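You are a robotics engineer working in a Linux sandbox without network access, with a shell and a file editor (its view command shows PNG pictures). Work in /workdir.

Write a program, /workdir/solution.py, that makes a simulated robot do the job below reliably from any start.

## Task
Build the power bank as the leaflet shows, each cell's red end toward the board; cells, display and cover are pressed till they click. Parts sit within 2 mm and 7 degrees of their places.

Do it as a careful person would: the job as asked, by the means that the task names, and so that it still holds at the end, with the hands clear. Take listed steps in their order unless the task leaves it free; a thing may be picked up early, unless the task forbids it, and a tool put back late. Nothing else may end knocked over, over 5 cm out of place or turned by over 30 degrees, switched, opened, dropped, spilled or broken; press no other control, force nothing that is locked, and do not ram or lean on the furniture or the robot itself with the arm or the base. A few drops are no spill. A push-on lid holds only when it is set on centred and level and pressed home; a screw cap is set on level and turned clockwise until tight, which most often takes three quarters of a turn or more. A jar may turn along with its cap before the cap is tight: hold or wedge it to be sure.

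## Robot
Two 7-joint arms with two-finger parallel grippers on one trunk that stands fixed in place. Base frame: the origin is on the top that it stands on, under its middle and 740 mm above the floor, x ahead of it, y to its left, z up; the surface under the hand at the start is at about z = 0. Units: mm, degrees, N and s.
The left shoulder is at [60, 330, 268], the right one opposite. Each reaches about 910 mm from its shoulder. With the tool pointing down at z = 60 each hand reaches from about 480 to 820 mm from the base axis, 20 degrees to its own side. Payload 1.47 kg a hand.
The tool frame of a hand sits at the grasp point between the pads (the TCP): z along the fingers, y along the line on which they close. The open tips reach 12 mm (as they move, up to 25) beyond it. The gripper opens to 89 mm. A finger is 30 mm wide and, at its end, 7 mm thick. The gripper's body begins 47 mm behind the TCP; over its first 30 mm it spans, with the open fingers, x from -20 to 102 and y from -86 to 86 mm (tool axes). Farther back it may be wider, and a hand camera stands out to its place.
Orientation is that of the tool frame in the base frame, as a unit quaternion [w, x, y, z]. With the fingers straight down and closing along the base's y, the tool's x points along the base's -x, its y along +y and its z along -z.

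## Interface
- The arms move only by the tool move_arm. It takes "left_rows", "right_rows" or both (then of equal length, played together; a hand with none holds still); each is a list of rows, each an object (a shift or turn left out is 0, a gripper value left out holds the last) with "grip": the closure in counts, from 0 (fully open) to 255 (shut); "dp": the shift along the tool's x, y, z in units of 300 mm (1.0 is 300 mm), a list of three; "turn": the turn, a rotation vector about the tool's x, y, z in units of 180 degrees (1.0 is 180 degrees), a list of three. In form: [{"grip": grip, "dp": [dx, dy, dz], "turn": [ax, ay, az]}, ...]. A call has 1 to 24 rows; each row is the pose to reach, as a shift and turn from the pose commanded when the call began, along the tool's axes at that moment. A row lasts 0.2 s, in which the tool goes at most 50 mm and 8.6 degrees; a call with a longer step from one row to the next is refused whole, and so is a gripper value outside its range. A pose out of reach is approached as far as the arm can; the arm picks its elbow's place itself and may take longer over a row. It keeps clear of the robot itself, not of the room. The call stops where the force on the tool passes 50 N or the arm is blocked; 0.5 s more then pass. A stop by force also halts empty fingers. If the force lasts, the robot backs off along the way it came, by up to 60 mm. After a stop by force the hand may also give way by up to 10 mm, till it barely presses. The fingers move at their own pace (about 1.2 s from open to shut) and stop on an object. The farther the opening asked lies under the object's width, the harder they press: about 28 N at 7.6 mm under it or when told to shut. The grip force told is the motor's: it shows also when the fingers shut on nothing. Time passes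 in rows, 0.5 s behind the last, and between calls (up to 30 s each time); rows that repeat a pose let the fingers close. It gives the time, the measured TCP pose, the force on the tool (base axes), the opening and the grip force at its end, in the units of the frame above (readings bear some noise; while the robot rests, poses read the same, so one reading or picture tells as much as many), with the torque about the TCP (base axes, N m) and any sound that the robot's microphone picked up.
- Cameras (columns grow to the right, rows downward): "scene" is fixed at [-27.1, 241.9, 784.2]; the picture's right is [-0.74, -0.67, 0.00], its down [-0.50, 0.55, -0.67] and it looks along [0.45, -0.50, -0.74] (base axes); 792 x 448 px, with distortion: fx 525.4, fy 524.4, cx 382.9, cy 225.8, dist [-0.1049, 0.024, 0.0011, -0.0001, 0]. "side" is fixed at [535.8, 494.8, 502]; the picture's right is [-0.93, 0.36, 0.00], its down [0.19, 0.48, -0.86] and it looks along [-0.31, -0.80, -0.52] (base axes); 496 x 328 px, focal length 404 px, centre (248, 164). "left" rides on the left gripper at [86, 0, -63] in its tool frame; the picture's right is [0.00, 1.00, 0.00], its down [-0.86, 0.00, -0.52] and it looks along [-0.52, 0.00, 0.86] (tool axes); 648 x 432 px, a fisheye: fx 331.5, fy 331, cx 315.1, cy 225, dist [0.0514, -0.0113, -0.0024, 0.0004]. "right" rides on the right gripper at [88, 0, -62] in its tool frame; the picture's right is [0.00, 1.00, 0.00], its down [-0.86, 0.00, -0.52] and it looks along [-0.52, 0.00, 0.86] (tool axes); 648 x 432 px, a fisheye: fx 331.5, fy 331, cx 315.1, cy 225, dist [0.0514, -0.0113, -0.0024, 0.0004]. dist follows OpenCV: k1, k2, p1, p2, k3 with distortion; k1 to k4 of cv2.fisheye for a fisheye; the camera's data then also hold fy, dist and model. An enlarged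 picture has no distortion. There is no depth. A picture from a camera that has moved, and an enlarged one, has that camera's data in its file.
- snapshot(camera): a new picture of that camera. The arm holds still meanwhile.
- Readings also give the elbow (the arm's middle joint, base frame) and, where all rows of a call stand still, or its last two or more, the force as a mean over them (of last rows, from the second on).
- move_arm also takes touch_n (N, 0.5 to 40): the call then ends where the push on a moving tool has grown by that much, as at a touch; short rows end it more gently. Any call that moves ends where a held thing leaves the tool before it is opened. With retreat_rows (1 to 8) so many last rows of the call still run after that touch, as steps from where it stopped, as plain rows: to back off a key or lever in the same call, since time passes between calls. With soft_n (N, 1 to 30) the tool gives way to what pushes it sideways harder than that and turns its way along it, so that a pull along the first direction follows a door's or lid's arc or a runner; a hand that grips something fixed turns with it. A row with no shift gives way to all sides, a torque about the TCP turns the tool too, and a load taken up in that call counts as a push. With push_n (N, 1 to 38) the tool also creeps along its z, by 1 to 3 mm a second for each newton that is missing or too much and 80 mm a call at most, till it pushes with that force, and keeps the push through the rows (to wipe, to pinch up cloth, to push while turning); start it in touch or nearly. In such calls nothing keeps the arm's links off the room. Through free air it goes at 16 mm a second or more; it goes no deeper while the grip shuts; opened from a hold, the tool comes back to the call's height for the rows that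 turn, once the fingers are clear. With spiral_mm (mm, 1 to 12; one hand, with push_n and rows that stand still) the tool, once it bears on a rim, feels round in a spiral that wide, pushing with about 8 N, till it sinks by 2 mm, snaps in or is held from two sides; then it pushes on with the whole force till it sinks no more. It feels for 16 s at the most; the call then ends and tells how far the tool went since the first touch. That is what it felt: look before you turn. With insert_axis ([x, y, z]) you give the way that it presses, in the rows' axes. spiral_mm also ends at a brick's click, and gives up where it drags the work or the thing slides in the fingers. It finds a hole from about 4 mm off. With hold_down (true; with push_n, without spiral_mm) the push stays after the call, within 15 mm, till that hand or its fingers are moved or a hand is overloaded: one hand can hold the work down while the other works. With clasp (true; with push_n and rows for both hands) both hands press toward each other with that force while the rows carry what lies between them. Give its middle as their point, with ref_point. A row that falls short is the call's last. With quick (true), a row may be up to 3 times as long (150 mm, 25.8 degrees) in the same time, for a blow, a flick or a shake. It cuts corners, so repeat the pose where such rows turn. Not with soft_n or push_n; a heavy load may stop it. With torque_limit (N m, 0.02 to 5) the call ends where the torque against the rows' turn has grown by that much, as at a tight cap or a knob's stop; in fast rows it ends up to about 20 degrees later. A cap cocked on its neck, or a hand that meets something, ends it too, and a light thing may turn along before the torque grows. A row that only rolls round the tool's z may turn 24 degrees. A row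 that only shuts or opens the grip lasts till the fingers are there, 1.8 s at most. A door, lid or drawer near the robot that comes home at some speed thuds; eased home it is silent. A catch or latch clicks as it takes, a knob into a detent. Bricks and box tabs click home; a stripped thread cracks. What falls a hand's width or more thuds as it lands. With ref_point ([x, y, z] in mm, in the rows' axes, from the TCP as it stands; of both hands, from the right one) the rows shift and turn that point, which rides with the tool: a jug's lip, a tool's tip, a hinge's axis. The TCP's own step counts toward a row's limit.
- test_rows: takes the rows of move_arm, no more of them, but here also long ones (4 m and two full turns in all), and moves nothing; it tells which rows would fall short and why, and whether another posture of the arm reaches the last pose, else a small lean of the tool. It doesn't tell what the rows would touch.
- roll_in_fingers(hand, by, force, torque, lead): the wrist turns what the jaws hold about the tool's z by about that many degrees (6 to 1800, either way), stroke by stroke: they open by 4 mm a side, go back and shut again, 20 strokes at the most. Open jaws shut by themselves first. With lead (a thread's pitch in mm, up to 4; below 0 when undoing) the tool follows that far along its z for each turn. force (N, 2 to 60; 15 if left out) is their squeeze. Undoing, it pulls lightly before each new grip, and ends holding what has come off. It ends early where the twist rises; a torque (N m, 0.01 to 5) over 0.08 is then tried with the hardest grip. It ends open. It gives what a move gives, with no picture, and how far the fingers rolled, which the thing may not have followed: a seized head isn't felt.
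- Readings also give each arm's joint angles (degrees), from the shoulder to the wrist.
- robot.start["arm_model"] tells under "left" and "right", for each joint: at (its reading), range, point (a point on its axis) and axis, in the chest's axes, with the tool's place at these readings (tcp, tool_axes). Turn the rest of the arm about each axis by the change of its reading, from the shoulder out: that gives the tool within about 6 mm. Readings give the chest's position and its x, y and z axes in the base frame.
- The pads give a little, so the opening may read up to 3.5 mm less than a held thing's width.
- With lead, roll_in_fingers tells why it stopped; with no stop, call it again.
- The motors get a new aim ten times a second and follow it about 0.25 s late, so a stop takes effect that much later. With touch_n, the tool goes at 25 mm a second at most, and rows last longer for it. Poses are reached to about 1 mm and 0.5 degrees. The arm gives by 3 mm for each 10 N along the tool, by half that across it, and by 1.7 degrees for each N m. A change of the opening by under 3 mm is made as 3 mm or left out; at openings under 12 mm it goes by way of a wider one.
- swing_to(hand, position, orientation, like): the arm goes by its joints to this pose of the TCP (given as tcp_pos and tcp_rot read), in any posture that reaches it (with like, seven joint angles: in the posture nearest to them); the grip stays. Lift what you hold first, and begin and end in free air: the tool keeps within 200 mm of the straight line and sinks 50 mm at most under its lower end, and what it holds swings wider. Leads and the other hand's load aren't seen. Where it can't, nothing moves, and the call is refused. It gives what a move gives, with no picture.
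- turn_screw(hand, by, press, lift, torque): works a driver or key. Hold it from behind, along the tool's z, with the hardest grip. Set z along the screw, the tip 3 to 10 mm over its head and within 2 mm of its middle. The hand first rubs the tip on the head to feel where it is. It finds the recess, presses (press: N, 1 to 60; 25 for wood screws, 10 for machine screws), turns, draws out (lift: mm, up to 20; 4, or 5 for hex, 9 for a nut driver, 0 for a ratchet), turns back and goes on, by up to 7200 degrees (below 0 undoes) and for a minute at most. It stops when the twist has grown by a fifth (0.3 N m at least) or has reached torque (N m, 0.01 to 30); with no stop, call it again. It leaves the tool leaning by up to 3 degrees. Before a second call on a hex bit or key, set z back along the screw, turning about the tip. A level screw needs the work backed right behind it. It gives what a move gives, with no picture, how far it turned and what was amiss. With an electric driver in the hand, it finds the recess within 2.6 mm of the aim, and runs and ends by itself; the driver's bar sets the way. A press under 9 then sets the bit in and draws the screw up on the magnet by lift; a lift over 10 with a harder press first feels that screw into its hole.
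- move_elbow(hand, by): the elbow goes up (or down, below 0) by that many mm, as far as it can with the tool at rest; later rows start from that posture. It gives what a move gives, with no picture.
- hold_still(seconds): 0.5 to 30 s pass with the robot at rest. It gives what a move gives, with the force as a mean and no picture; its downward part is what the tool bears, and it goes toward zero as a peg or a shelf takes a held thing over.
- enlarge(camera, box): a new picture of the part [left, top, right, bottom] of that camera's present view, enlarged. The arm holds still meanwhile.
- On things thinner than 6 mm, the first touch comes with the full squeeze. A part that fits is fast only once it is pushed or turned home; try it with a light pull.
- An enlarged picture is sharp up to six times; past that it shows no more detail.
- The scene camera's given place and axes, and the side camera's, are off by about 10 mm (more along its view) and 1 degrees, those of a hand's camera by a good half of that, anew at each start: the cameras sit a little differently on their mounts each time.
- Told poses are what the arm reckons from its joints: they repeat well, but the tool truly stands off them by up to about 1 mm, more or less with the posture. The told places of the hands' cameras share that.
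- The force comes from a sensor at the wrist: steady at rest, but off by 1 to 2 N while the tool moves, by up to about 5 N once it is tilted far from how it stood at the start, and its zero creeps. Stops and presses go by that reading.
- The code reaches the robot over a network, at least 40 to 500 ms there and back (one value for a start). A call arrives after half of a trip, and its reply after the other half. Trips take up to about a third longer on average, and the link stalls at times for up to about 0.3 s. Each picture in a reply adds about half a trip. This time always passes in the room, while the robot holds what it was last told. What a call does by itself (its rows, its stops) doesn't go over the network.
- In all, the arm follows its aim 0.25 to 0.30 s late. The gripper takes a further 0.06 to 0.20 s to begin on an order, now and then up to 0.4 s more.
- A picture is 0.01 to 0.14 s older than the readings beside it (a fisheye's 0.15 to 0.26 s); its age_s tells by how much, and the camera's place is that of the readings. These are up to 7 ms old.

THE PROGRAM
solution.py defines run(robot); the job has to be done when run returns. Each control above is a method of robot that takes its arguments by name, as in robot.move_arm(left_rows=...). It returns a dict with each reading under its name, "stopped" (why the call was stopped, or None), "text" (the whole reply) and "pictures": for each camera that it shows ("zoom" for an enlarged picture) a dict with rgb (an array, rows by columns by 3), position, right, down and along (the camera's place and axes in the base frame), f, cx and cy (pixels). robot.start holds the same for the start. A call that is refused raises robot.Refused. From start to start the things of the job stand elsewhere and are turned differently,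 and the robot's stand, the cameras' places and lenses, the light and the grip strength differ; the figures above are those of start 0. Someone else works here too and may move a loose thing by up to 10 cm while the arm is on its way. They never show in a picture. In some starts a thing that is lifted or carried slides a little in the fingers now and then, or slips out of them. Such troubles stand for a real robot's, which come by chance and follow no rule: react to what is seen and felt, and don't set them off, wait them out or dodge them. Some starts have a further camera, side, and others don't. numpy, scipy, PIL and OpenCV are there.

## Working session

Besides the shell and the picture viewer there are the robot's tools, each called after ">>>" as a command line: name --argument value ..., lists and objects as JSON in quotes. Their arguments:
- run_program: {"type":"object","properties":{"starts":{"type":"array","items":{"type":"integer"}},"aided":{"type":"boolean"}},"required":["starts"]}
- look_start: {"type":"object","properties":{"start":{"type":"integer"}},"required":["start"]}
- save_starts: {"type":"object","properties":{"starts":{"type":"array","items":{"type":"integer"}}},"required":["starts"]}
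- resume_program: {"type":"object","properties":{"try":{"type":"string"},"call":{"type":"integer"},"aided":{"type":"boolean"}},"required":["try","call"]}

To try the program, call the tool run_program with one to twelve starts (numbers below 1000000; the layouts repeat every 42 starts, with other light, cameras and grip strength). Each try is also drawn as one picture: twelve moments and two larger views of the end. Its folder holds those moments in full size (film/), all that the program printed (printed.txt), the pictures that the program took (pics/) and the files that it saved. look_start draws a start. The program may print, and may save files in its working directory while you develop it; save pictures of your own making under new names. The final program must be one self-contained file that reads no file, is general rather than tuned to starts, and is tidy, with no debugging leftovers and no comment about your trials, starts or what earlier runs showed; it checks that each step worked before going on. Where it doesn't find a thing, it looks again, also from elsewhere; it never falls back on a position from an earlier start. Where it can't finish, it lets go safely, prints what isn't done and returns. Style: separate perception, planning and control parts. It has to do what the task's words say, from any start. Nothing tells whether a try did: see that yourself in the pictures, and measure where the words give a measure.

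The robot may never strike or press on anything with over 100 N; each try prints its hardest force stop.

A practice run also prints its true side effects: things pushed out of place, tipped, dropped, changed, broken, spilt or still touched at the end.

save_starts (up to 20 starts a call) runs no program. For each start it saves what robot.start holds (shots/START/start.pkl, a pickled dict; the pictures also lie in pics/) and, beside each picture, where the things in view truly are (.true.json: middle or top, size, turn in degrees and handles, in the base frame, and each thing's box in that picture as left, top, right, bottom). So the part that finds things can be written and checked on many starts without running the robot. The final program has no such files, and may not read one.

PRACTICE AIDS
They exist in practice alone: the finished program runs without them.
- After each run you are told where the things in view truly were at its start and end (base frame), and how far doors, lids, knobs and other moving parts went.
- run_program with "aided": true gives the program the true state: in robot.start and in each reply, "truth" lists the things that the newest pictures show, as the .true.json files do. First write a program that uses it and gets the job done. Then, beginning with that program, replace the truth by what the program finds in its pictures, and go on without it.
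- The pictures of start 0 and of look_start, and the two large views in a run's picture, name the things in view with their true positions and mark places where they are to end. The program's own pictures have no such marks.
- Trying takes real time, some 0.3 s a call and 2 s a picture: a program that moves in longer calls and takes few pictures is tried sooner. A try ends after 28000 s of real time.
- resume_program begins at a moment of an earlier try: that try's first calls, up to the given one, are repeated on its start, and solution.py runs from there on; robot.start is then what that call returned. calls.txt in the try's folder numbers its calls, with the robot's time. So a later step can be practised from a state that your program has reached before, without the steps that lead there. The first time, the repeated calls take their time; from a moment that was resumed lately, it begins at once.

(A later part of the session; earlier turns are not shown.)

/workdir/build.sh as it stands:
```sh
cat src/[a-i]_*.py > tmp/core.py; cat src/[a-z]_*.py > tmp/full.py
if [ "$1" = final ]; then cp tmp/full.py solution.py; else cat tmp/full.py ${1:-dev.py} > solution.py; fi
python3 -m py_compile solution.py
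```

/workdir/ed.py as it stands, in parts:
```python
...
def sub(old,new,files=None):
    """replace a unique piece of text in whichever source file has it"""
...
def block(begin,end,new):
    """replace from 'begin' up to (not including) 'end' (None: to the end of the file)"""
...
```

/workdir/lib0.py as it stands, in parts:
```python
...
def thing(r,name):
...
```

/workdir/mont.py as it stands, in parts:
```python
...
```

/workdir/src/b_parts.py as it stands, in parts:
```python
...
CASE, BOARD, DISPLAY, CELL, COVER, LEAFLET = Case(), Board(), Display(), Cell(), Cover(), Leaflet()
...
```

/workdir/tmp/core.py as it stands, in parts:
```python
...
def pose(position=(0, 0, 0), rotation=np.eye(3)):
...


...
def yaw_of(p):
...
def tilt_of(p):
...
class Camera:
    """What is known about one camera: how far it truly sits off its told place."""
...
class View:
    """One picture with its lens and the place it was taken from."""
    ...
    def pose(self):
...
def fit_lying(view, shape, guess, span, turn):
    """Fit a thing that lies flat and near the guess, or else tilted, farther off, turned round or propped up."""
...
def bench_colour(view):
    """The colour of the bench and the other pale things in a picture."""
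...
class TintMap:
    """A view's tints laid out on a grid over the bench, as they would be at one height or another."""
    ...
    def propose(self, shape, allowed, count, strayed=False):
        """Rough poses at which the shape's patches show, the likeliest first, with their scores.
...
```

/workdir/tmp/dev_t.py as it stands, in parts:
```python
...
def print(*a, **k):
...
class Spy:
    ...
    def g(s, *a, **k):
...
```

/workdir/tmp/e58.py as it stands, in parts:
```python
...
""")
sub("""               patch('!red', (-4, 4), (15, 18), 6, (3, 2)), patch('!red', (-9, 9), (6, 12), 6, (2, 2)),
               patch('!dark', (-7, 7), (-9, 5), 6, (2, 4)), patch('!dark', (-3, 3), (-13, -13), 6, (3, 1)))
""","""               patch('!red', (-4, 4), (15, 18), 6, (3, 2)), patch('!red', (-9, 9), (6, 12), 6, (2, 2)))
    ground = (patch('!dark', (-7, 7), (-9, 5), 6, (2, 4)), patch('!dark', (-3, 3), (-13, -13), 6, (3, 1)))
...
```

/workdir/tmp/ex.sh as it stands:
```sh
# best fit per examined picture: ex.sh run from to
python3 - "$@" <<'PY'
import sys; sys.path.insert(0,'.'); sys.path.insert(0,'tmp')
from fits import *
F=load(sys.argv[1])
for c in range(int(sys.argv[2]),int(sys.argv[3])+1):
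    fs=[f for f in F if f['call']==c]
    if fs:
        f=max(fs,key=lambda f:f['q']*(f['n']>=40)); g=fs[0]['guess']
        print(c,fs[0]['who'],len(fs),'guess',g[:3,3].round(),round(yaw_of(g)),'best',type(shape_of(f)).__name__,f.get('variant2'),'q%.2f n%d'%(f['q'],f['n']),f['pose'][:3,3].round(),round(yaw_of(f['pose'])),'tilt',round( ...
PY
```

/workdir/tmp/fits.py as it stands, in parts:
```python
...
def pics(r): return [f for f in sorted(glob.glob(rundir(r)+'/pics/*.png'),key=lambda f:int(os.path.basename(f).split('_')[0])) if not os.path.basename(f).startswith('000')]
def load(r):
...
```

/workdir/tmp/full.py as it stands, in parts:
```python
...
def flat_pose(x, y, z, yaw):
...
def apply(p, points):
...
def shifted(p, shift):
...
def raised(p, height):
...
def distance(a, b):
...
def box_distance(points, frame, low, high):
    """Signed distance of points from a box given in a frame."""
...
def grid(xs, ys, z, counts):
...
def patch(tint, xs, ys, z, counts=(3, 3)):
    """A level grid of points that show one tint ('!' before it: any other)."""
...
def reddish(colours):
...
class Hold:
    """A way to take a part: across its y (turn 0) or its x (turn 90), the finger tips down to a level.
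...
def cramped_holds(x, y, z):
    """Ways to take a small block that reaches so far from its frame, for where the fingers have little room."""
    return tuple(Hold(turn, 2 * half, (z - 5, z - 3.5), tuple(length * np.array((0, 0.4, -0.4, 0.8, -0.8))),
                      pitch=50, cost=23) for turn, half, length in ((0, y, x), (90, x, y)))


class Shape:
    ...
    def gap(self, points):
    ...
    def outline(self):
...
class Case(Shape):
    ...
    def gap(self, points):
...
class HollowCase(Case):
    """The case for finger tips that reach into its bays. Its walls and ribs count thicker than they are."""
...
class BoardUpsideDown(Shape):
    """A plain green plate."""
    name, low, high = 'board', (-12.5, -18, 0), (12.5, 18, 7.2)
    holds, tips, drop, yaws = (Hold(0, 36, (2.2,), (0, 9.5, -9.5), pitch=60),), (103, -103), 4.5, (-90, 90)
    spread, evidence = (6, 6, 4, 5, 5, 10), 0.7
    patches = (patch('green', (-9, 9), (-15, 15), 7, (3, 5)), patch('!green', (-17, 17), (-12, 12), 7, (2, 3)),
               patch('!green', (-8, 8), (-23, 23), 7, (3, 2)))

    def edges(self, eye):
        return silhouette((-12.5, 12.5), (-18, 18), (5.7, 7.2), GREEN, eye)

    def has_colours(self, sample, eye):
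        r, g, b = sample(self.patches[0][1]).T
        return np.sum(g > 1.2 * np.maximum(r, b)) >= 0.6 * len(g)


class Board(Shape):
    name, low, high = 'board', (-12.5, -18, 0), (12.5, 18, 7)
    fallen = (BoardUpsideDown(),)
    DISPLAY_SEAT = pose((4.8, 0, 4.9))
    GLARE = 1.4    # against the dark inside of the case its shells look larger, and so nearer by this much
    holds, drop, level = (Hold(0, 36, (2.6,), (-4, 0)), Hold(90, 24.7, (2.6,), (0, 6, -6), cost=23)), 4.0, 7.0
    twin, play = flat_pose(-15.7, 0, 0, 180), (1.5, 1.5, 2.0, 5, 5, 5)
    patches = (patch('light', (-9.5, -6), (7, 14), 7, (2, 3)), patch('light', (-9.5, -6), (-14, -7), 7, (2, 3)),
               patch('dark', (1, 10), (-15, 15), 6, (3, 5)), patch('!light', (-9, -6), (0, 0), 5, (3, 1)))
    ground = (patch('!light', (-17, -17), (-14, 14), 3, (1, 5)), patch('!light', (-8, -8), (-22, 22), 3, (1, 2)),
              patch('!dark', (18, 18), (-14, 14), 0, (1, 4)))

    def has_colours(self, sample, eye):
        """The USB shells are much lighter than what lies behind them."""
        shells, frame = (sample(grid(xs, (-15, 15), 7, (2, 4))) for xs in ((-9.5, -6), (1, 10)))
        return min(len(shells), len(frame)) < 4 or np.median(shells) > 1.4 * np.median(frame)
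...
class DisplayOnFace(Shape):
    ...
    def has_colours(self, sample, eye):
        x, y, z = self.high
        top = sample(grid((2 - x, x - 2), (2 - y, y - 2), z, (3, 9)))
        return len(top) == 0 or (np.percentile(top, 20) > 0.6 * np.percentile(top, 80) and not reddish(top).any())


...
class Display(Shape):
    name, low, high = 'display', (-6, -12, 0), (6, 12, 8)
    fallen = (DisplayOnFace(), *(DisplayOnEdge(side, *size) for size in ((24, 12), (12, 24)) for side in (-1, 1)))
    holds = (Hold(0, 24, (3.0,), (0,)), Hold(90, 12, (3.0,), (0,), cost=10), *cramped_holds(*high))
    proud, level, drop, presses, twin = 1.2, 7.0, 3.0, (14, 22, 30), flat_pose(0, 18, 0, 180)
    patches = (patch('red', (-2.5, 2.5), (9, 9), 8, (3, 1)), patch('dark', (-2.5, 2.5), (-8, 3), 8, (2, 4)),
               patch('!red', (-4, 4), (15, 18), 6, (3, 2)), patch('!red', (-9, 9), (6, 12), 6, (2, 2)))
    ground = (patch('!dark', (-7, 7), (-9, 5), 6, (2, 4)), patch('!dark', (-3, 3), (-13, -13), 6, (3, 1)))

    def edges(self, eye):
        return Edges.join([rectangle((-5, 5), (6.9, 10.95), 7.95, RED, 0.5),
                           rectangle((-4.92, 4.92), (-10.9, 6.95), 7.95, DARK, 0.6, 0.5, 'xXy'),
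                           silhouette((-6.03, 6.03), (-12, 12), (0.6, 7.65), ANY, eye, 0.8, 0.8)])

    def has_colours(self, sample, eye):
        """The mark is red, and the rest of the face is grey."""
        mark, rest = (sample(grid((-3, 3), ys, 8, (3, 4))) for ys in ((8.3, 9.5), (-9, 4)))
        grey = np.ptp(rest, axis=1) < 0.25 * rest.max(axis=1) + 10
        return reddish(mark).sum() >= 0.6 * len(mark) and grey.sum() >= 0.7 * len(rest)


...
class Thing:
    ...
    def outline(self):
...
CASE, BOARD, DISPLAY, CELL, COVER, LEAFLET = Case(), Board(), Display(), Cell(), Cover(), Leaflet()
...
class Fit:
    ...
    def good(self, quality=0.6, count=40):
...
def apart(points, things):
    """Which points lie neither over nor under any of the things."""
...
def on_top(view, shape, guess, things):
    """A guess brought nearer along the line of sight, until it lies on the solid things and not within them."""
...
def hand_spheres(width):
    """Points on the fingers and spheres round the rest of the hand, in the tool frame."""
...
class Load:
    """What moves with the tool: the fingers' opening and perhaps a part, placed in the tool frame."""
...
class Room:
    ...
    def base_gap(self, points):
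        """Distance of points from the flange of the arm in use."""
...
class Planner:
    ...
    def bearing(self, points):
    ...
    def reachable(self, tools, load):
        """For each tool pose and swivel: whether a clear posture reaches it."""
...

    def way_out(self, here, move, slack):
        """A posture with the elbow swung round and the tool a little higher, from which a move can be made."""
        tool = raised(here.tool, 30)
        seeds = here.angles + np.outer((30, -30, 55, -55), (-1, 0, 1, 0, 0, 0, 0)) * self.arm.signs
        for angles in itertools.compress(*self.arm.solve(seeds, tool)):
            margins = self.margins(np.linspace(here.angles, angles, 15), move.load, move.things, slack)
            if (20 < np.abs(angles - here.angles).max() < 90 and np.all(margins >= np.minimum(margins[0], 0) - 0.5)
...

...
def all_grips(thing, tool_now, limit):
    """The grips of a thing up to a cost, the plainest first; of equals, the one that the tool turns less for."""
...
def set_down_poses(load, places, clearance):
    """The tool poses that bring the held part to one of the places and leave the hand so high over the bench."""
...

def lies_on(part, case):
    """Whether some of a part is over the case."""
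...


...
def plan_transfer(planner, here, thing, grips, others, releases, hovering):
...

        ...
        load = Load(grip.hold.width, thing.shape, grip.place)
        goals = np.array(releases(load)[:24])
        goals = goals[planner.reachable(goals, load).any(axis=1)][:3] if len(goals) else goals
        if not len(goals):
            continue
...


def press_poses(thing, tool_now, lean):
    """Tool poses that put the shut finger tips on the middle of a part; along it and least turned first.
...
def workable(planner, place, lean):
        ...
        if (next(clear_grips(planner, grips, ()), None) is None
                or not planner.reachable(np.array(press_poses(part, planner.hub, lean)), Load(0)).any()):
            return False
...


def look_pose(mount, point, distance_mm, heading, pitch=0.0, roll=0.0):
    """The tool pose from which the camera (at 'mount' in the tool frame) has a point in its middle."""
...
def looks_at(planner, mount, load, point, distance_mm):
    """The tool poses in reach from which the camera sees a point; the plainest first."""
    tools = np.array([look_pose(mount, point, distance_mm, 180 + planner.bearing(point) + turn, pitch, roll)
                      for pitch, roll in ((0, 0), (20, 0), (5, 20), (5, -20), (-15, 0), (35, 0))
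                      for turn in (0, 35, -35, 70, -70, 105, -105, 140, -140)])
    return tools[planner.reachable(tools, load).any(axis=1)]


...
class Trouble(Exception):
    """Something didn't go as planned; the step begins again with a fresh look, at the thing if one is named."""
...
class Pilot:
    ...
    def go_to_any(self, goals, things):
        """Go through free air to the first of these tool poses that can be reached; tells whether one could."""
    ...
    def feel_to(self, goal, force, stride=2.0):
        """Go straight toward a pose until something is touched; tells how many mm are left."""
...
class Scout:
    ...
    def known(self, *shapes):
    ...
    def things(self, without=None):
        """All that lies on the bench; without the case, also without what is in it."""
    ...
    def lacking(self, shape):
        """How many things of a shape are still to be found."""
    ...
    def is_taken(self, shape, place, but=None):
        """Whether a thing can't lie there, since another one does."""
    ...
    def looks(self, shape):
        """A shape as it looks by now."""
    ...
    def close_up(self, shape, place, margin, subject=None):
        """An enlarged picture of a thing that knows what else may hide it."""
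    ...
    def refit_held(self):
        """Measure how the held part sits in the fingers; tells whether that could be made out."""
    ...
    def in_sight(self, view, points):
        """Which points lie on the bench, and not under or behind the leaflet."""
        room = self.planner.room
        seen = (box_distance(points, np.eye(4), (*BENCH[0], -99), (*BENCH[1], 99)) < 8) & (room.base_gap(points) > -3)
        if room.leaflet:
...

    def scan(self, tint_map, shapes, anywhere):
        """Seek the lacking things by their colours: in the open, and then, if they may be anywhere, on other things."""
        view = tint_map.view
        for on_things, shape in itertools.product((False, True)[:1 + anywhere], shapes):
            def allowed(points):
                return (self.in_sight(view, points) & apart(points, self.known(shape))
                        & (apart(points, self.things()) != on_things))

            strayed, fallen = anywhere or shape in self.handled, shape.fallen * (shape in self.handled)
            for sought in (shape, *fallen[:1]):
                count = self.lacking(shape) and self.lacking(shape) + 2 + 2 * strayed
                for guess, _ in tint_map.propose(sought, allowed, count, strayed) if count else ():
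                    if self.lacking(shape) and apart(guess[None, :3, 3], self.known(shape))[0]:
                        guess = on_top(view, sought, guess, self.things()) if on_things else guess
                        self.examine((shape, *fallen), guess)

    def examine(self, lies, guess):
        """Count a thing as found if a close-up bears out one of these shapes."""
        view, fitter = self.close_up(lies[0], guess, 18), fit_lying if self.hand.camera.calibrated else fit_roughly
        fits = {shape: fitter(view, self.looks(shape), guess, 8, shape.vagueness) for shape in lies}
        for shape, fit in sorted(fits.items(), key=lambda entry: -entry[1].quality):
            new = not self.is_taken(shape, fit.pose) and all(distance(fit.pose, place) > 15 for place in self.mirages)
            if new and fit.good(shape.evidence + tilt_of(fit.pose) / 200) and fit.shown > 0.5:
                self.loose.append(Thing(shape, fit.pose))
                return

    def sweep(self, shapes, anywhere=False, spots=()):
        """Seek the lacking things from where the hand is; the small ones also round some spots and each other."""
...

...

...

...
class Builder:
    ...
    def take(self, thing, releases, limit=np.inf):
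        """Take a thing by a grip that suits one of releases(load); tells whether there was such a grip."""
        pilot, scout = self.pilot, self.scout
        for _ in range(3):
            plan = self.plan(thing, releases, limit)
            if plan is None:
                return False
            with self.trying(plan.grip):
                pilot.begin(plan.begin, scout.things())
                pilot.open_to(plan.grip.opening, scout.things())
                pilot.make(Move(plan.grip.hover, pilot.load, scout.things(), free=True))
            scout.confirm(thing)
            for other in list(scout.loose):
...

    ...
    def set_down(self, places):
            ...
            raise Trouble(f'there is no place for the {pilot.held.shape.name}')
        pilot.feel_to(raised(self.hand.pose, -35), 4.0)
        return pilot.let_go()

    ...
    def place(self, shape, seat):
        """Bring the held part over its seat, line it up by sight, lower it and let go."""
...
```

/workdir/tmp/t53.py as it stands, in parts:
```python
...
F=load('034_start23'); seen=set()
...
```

```bash
cd /workdir && cat > tmp/prop1.py <<'EOF'
import sys; sys.path.insert(0,'.'); sys.path.insert(0,'tmp')
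from fits import *
import json
r=sys.argv[1]; F=load(r); Pn=pics(r); err=F[-1]['error']
def V(s):
    cam=Camera(); cam.error=err
    return View(dict(json.load(open(Pn[s][:-4]+'.json')),rgb=cv2.imread(Pn[s])[...,::-1]),cam)
true=np.array(eval(sys.argv[2])); wide=V(int(sys.argv[3])); bench=bench_colour(wide)
for s in map(int,sys.argv[3:]):
    v=V(s); tm=TintMap(v,bench)
    c=tm.propose(DISPLAY,lambda p: np.linalg.norm(p[:,:2]-true,axis=1)<110,10,True)
    print(s,[(*p[:2,3].round().astype(int).tolist(),round(yaw_of(p)),round(float(sc),2)) for p,sc in c])
    for p,sc in c:
        if np.linalg.norm(p[:2,3]-true)<12:
            f=fit_lying(v,DISPLAY,p,8,12); print('   fit',f.quality,f.count,f.pose[:3,3],yaw_of(f.pose),tilt_of(f.pose))
EOF
OMP_NUM_THREADS=1 python3 tmp/prop1.py 040_start50 "(281,-202)" 54 55 186 187; bash tmp/ex.sh 040_start50 160 181;  bash tmp/ex.sh 040_start50 186 198
```

```text
54 [(281, -204, 90, 0.97), (265, -230, -20, 0.88), (248, -216, 30, 0.87), (262, -225, -70, 0.86), (250, -302, 60, 0.81), (262, -218, -120, 0.78), (244, -220, -30, 0.78), (278, -207, 40, 0.77), (243, -214, -80, 0.75), (298, -170, -30, 0.69)]
   fit 0.8113207547169812 212 [ 278.72 -205.25    3.47] 83.7632833521852 29.340801613171642
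   fit 0.8018867924528302 212 [ 278.74 -205.22    3.52] 83.79515978126926 29.70778951274616
55 [(281, -202, 90, 0.93), (261, -222, -100, 0.89), (248, -216, 30, 0.85), (278, -207, 40, 0.82), (268, -226, -30, 0.81), (250, -302, 60, 0.81), (248, -299, 110, 0.75), (245, -214, -80, 0.74), (266, -226, 30, 0.73), (248, -214, -30, 0.73)]
   fit 0.9811320754716981 212 [ 282.41 -203.59   10.07] 90.17593339663162 24.163499379033947
   fit 0.30660377358490565 212 [ 264.09 -194.46   15.94] -107.65374778265128 5.154558958124515e-05
186 [(264, -197, -110, 1.0), (254, -218, 30, 0.94), (270, -226, -30, 0.92), (266, -220, -120, 0.9), (249, -214, -80, 0.89), (249, -214, -20, 0.89), (272, -226, 30, 0.88), (250, -207, -140, 0.87), (284, -160, 30, 0.84), (281, -200, 100, 0.83)]
   fit 0.8160377358490566 212 [ 283.21 -203.36   11.36] 88.07466340887893 25.567340587026074
187 [(265, -224, -100, 0.9), (252, -216, -30, 0.88), (264, -197, -110, 0.86), (250, -207, -140, 0.83), (256, -313, 0, 0.82), (249, -214, -80, 0.81), (262, -222, 30, 0.8), (280, -205, 70, 0.8), (254, -206, 150, 0.78), (270, -226, -30, 0.78)]
   fit 0.9150943396226415 212 [ 282.39 -203.71   10.12] 89.62932186588154 23.922541463369146
160 examine 62 guess [ 476. -358.    2.] 20 best DisplayOnEdge 2 q0.53 n100 [ 490. -350.   -9.] 0 tilt 12
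161 examine 54 guess [ 434. -362.    2.] 70 best DisplayOnEdge 3 q0.47 n128 [ 436. -365.    3.] 93 tilt 19
162 examine 54 guess [ 470. -358.    2.] -30 best DisplayOnFace 1 q0.47 n99 [ 477. -358.   17.] 1 tilt 18
163 examine 62 guess [ 356. -350.    2.] -80 best DisplayOnEdge 2 q0.45 n100 [ 361. -349.   15.] -97 tilt 31
164 examine 34 guess [ 407. -412.   20.] 10 best DisplayOnEdge 4 q0.40 n113 [ 411. -402.   22.] 15 tilt 6
165 examine 62 guess [ 409. -413.   18.] -70 best DisplayOnEdge 2 q0.68 n60 [ 397. -405.    6.] -70 tilt 6
166 examine 30 guess [ 413. -413.   16.] 70 best DisplayOnEdge 4 q0.40 n113 [ 419. -401.   33.] 49 tilt 12
167 examine 46 guess [ 410. -421.    7.] 0 best DisplayOnEdge 3 q0.40 n74 [ 404. -416.   -1.] 23 tilt 46
168 examine 46 guess [ 412. -406.    8.] 20 best DisplayOnFace 1 q0.40 n62 [ 403. -409.    5.] 11 tilt 32
169 examine 58 guess [ 406. -413.    7.] -70 best DisplayOnFace 1 q0.88 n43 [ 398. -413.    3.] -70 tilt 5
170 examine 42 guess [ 410. -409.    7.] 0 best DisplayOnEdge 4 q0.40 n42 [ 394. -408.    2.] 21 tilt 44
171 examine 26 guess [ 408. -298.    2.] -30 best DisplayOnEdge 4 q0.25 n121 [ 407. -289.  -12.] 0 tilt 2
172 examine 50 guess [ 248. -176.    2.] -30 best DisplayOnEdge 3 q0.53 n93 [ 247. -163.   -2.] -25 tilt 0
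173 examine 34 guess [ 356. -302.    2.] -80 best DisplayOnFace 1 q0.47 n99 [ 364. -300.   17.] -98 tilt 23
174 examine 34 guess [ 380. -356.    2.] 10 best DisplayOnFace 1 q0.43 n127 [ 381. -359.    8.] 2 tilt 18
175 examine 50 guess [ 474. -348.    2.] -90 best DisplayOnEdge 2 q0.51 n100 [ 474. -349.   -2.] -89 tilt 0
176 examine 54 guess [ 267. -244.   14.] -30 best DisplayOnEdge 5 q0.59 n99 [ 249. -240.    0.] 38 tilt 26
177 examine 50 guess [ 409. -413.   18.] -70 best DisplayOnEdge 2 q0.40 n82 [ 400. -405.   17.] -70 tilt 5
178 examine 38 guess [ 410. -410.   20.] 20 best DisplayOnEdge 4 q0.40 n113 [ 412. -402.   23.] 16 tilt 6
179 examine 34 guess [ 413. -413.   16.] 70 best DisplayOnEdge 4 q0.40 n113 [ 419. -401.   33.] 49 tilt 12
180 examine 42 guess [ 257. -222.    7.] -160 best DisplayOnEdge 5 q0.42 n84 [ 248. -220.    6.] 148 tilt 21
181 examine 46 guess [ 280. -198.    2.] -80 best DisplayOnFace 1 q0.55 n76 [ 272. -185.   -2.] -114 tilt 43
188 examine 34 guess [ 255. -308.    7.] 20 best DisplayOnFace 1 q0.40 n59 [ 246. -322.    5.] 19 tilt 20
189 examine 58 guess [ 251. -302.    7.] 100 best Display 6 q0.43 n91 [ 223. -339.  -21.] -101 tilt 9
190 examine 42 guess [ 246. -304.    7.] -60 best DisplayOnFace 1 q0.40 n89 [ 249. -306.   13.] -53 tilt 21
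191 examine 38 guess [ 261. -310.    7.] 80 best Display 6 q0.40 n99 [ 235. -325.   -7.] -103 tilt 0
192 examine 58 guess [ 251. -320.    7.] -20 best Display 6 q0.40 n97 [ 254. -317.    5.] 177 tilt 20
193 examine 34 guess [ 122. -290.    2.] 20 best DisplayOnEdge 3 q0.59 n100 [ 109. -304.    3.] 31 tilt 59
194 examine 46 guess [ 128. -330.    2.] -10 best DisplayOnEdge 2 q0.40 n108 [ 117. -333.    5.] -5 tilt 49
195 examine 30 guess [  94. -270.    2.] 60 best DisplayOnFace 1 q0.31 n127 [ 103. -272.    7.] 83 tilt 14
196 examine 26 guess [ 354. -282.    2.] -40 best DisplayOnEdge 5 q0.24 n113 [ 356. -283.    1.] -90 tilt 0
197 examine 42 guess [ 112. -280.    2.] 40 best DisplayOnFace 1 q0.87 n127 [ 125. -285.   13.] 100 tilt 28
```

```bash
cd /workdir && cat > tmp/e64.py <<'EOF'
from ed import *
sub('''        return len(top) == 0 or (np.percentile(top, 20) > 0.6 * np.percentile(top, 80) and not reddish(top).any())''',
'''        return len(top) > 17 and np.percentile(top, 20) > 0.6 * np.percentile(top, 80) and not reddish(top).any()''')
sub('''        return np.sum(g > 1.2 * np.maximum(r, b)) >= 0.6 * len(g)''','''        return np.sum(g > 1.2 * np.maximum(r, b)) > 8''')
sub('''    holds, tips, drop, yaws = (Hold(0, 36, (2.2,), (0, 9.5, -9.5), pitch=60),), (103, -103), 4.5, (-90, 90)
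    spread, evidence = (6, 6, 4, 5, 5, 10), 0.7
''','''    holds = (Hold(0, 36, (2.2,), (0, 9.5, -9.5), pitch=60), *cramped_holds(*high))
    spread, evidence, tips, drop, yaws = (6, 6, 4, 5, 5, 10), 0.7, (103, -103), 4.5, (-90, 90)
''')
sub('''    holds, drop, level = (Hold(0, 36, (2.6,), (-4, 0)), Hold(90, 24.7, (2.6,), (0, 6, -6), cost=23)), 4.0, 7.0
    twin, play = flat_pose(-15.7, 0, 0, 180), (1.5, 1.5, 2.0, 5, 5, 5)
''','''    holds = (Hold(0, 36, (2.6,), (-4, 0)), *cramped_holds(*high))
    drop, level, twin, play = 4.0, 7.0, flat_pose(-15.7, 0, 0, 180), (1.5, 1.5, 2.0, 5, 5, 5)
''')
sub('''    return tuple(Hold(turn, 2 * half, (z - 5, z - 3.5),''','''    return tuple(Hold(turn, 2 * half, (max(z - 5, 2.6), z - 3.5),''')
sub('''               patch('!red', (-4, 4), (15, 18), 6, (3, 2)), patch('!red', (-9, 9), (6, 12), 6, (2, 2)))
''','''               patch('!red', (-4, 4), (15, 18), 6, (3, 2)), patch('!red', (-9, 9), (6, 12), 6, (2, 2)),
               patch('!vivid', (-2, 2), (-7, 2), 8, (2, 4)))
''')
block('''    def scan(self, tint_map, shapes, anywhere):''','''    def sweep(self, shapes, anywhere=False, spots=()):''','''    def scan(self, tint_map, shapes, anywhere):
        """Seek the lacking things by their colours: upright before fallen, and in the open before on other things."""
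        view = tint_map.view
        for shape, fallen, on_things in itertools.product(shapes, (False, True), (False, True)[:1 + anywhere]):
            def allowed(points):
                return (self.in_sight(view, points) & apart(points, self.known(shape))
                        & (apart(points, self.things()) != on_things))

            lies = shape.fallen * (shape in self.handled) if fallen else (shape,)
            if lies and self.lacking(shape):
                strayed = anywhere or shape in self.handled
                for guess, _ in tint_map.propose(lies[0], allowed, self.lacking(shape) + 2 + strayed, strayed):
                    if self.lacking(shape) and apart(guess[None, :3, 3], self.known(shape))[0]:
                        self.examine(lies, on_top(view, lies[0], guess, self.things()) if on_things else guess)

    def examine(self, lies, guess):
        """Count a thing as found if a close-up bears out one of these shapes."""
        view, fitter = self.close_up(lies[0], guess, 18), fit_lying if self.hand.camera.calibrated else fit_roughly
        fits = {shape: fitter(view, self.looks(shape), guess, 8, shape.vagueness) for shape in lies}
        for shape, fit in sorted(fits.items(), key=lambda entry: -entry[1].quality):
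            if (fit.good(shape.evidence + tilt_of(fit.pose) / 200) and fit.shown > 0.5
                    and self.in_sight(view, fit.pose[None, :3, 3])[0] and not self.is_taken(shape, fit.pose)
                    and all(distance(fit.pose, place) > 15 for place in self.mirages)):
                self.loose.append(Thing(shape, fit.pose))
                return

''')
sub('''(room.base_gap(points) > -3)''','''(room.base_gap(points) > 0)''')
block('''        pilot, scout = self.pilot, self.scout
        scout.refit_held()
        stops = [raised(tool, 30)''','''        pilot.feel_to(raised(self.hand.pose, -35), 4.0)''','''        pilot, scout = self.pilot, self.scout
        if pilot.held.shape in scout.SHAPES:
            scout.refit_held()
        for tools in (set_down_poses(pilot.held, places, -9)[:400], as_held(self.hand.pose, pilot.carried, places)):
            stops = np.reshape([raised(tool, 30) for tool in tools], (-1, 4, 4))
            if len(stops) and pilot.go_to_any(self.planner.in_reach(stops, pilot.held)[:24], scout.things()):
                break
        else:
            raise Trouble(f'there is no place for the {pilot.held.shape.name}')
''')
sub('''def lies_on(part, case):''','''def as_held(tool, thing, places):
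    """The tool poses that bring a held thing down at one of the places just as it is turned."""
    height = thing.outline()[:, 2].min()
    return [shifted(tool, (*(place[:2, 3] - thing.pose[:2, 3]), -height)) for place in places[:400]]


def lies_on(part, case):''')
sub('''    def way_out(self, here, move, slack):''','''    def in_reach(self, tools, load):
        """Those of the tool poses that a clear posture reaches."""
        tools = np.reshape(tools, (-1, 4, 4))
        return tools[self.reachable(tools, load).any(axis=1)] if len(tools) else tools

    def way_out(self, here, move, slack):''')
sub('''            stops = np.reshape([raised(tool, 30) for tool in tools], (-1, 4, 4))
            if len(stops) and pilot.go_to_any(self.planner.in_reach(stops, pilot.held)[:24], scout.things()):
''','''            stops = self.planner.in_reach([raised(tool, 30) for tool in tools], pilot.held)
            if pilot.go_to_any(stops[:24], scout.things()):
''')
sub('''        goals = np.array(releases(load)[:24])
        goals = goals[planner.reachable(goals, load).any(axis=1)][:3] if len(goals) else goals
''','''        goals = planner.in_reach(releases(load)[:24], load)[:3]
''')
sub('''                or not planner.reachable(np.array(press_poses(part, planner.hub, lean)), Load(0)).any()):''',
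    '''                or not len(planner.in_reach(press_poses(part, planner.hub, lean), Load(0)))):''')
sub('''    tools = np.array([look_pose(mount, point, distance_mm, 180 + planner.bearing(point) + turn, pitch, roll)
                      for pitch, roll in ((0, 0), (20, 0), (5, 20), (5, -20), (-15, 0), (35, 0))
                      for turn in (0, 35, -35, 70, -70, 105, -105, 140, -140)])
    return tools[planner.reachable(tools, load).any(axis=1)]
''','''    return planner.in_reach([look_pose(mount, point, distance_mm, 180 + planner.bearing(point) + turn, pitch, roll)
                             for pitch, roll in ((0, 0), (20, 0), (5, 20), (5, -20), (-15, 0), (35, 0))
                             for turn in (0, 35, -35, 70, -70, 105, -105, 140, -140)], load)
''')
EOF
PYTHONPATH=. python3 tmp/e64.py && sh build.sh && awk 'length>120 {print FILENAME": "FNR}' src/*.py
cat > tmp/mc_hollow.py <<'EOF'
import sys; sys.path.insert(0,'.'); sys.path.insert(0,'tmp')
from full import *
I=np.eye(4); H=HollowCase()
def exact(points,rib=1.8,wall=21.4):
    room=np.max([-box_distance(points,I,(x-32.3,-wall,Case.FLOOR),(x+32.3,wall,99)) for x in Case.BAYS],axis=0)
    ribs=np.min([box_distance(points,I,(x+dx-3.3,-rib,0),(x+dx+3.3,rib,11)) for x in Case.BAYS for dx in (-23.9,23.9)],axis=0)
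    return np.minimum(room,ribs)
rng=np.random.default_rng(0)
def sample(shape):
    while True:
        p=flat_pose(rng.uniform(-53,12),rng.uniform(-21,21),2,rng.uniform(-180,180))
        pts=apply(p,grid((shape.low[0],shape.high[0]),(shape.low[1],shape.high[1]),5,(13,19)))
        if exact(pts).min()>0: return p
def test(shape,n=100):
    grips=all_grips(Thing(shape,I),I,np.inf)
    P=np.array([apply(g.tool,hand_spheres(g.opening)[:,:3][hand_spheres(g.opening)[:,3]==0]) for g in grips])
    ok=0; costs=[]
    for _ in range(n):
        p=sample(shape); g=H.gap(apply(p,P)).min(axis=1)-0.8
        if (g>=0).any(): ok+=1; costs.append(grips[np.argmax(g>=0)].cost)
    print(type(shape).__name__,len(grips),'grips', ok/n, np.percentile(costs,(25,50,75,95)) if costs else '',flush=True)
for s in (BOARD,*BOARD.fallen,DISPLAY,*DISPLAY.fallen[:2]): test(s)
EOF
OMP_NUM_THREADS=1 timeout 550 python3 tmp/mc_hollow.py;  OMP_NUM_THREADS=1 python3 tmp/prop1.py 040_start50 "(281,-202)" 54 186 187 | grep -v fit
```

```text
Board 936 grips 0.62 [43.88  50.    52.    60.838]
BoardUpsideDown 1036 grips 0.64 [43.63  47.38  51.    57.964]
Display 936 grips 0.85 [25.   29.   41.92 47.  ]
DisplayOnFace 1192 grips 0.93 [25.    35.    40.96  46.688]
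DisplayOnEdge 932 grips 0.95 [25.    28.64  30.92  41.388]
54 [(281, -204, 90, 0.97), (384, -186, -30, 0.61), (278, -207, 40, 0.61), (391, -186, 20, 0.56), (232, -303, -70, 0.55), (385, -170, -160, 0.48), (311, -168, 80, 0.46), (251, -296, 100, 0.46), (278, -199, 140, 0.44), (255, -306, 20, 0.4)]
186 [(281, -200, 100, 0.83), (316, -168, 60, 0.78), (258, -313, 10, 0.64), (248, -305, -70, 0.54), (285, -224, 90, 0.53), (280, -232, 30, 0.52), (279, -206, 50, 0.49), (268, -224, -60, 0.45), (263, -206, -80, 0.38), (276, -208, 150, 0.37)]
187 [(280, -205, 70, 0.8), (316, -168, 60, 0.73), (256, -317, 10, 0.65), (281, -200, 130, 0.55), (250, -213, -70, 0.46), (314, -165, 110, 0.42), (280, -211, -180, 0.39), (283, -226, 90, 0.39), (249, -214, -20, 0.39), (251, -208, -160, 0.37)]
```

```bash
cd /workdir && ls && wc -l src/*.py && cat build.sh && cat tmp/dev_s.py && ls runs | tail -20
```

```text
__pycache__
build.sh
build_ex.sh
ctx.sh
dev.py
ed.py
ex.py
lg.sh
lib0.py
mkcore.sh
mont.py
pics
runs
shots
show.py
solution.py
src
start0
tmp
truth.py
   122 src/a_head.py
   463 src/b_parts.py
   311 src/d_fit.py
   110 src/e_find.py
    64 src/f_arm.py
   315 src/g_plan.py
   211 src/h_grips.py
   253 src/i_hand.py
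   537 src/j_task.py
  2386 total
cat src/[a-i]_*.py > tmp/core.py; cat src/[a-z]_*.py > tmp/full.py
if [ "$1" = final ]; then cp tmp/full.py solution.py; else cat tmp/full.py ${1:-dev.py} > solution.py; fi
python3 -m py_compile solution.py

# ---- experiment: drop parts on the way, then let the builder recover
DROPS = dict(display=4)
RNG = np.random.default_rng(int(time.time() * 1000) % 100000)
STATE = dict(armed=False)
_close = Pilot.close_on
def close_on(s, thing, grip):
    _close(s, thing, grip)
    STATE['armed'] = DROPS.get(thing.shape.name, 0) > 0 and thing.shape in Scout.SHAPES
Pilot.close_on = close_on
_make = Pilot.make
def make(s, move):
    if not (s.held and move.free and STATE['armed']):
        return _make(s, move)
    STATE['armed'] = False; DROPS[s.held.shape.name] -= 1
    path = s.path_for(move); n = len(path) - 1
    k = int(RNG.integers(max(1, n // 4), max(2, n - 1)))
    case = SCOUT[0].case
    over = [i for i in range(2, n - 1) if lies_on(Thing(s.held.shape, path[i + 1] @ s.held.place), case)]
    if over and RNG.random() < 0.7: k = int(RNG.choice(over))
    while k > 20:
        s.follow(path[:11]); path = path[10:]; k -= 10
    h = s.hand
    steps = [difference(h.pose, g) for g in path[1:k + 3]]
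    rows = [{'dp': (x[:3] / 300).tolist(), 'turn': (x[3:] / 180).tolist()} for x in steps]
    rows[min(k, len(rows)) - 1]['grip'] = int(255 * (1 - (s.held.width + 7) / OPEN))
    rows += [dict(dp=rows[-1]['dp'], turn=rows[-1]['turn'])] * 2
    h._rows(rows)
    log('EXP drop', s.held.shape.name, 'at row', k, 'of', n, ps(s.carried.pose))
    s.check_hold()
    _make(s, move)
Pilot.make = make
Builder.PATIENCE = 22

class Done(Exception): pass
_adv = Builder.advance
def advance(s, shape, seat):
    if shape is CELL: raise Done()
    return _adv(s, shape, seat)
Builder.advance = advance
_bld = Builder.build
def build(s):
    try: return _bld(s)
    except Done: return False
Builder.build = build
_chk = Pilot.check_hold
038_start46
038_start48
038_start49
038_start50
038_start52
038_start9
039_start45
039_start46
039_start47
039_start49
039_start51
039_start53
039_start54
039_start55
040_start45
040_start48
040_start49
040_start50
040_start53
040_start56
```

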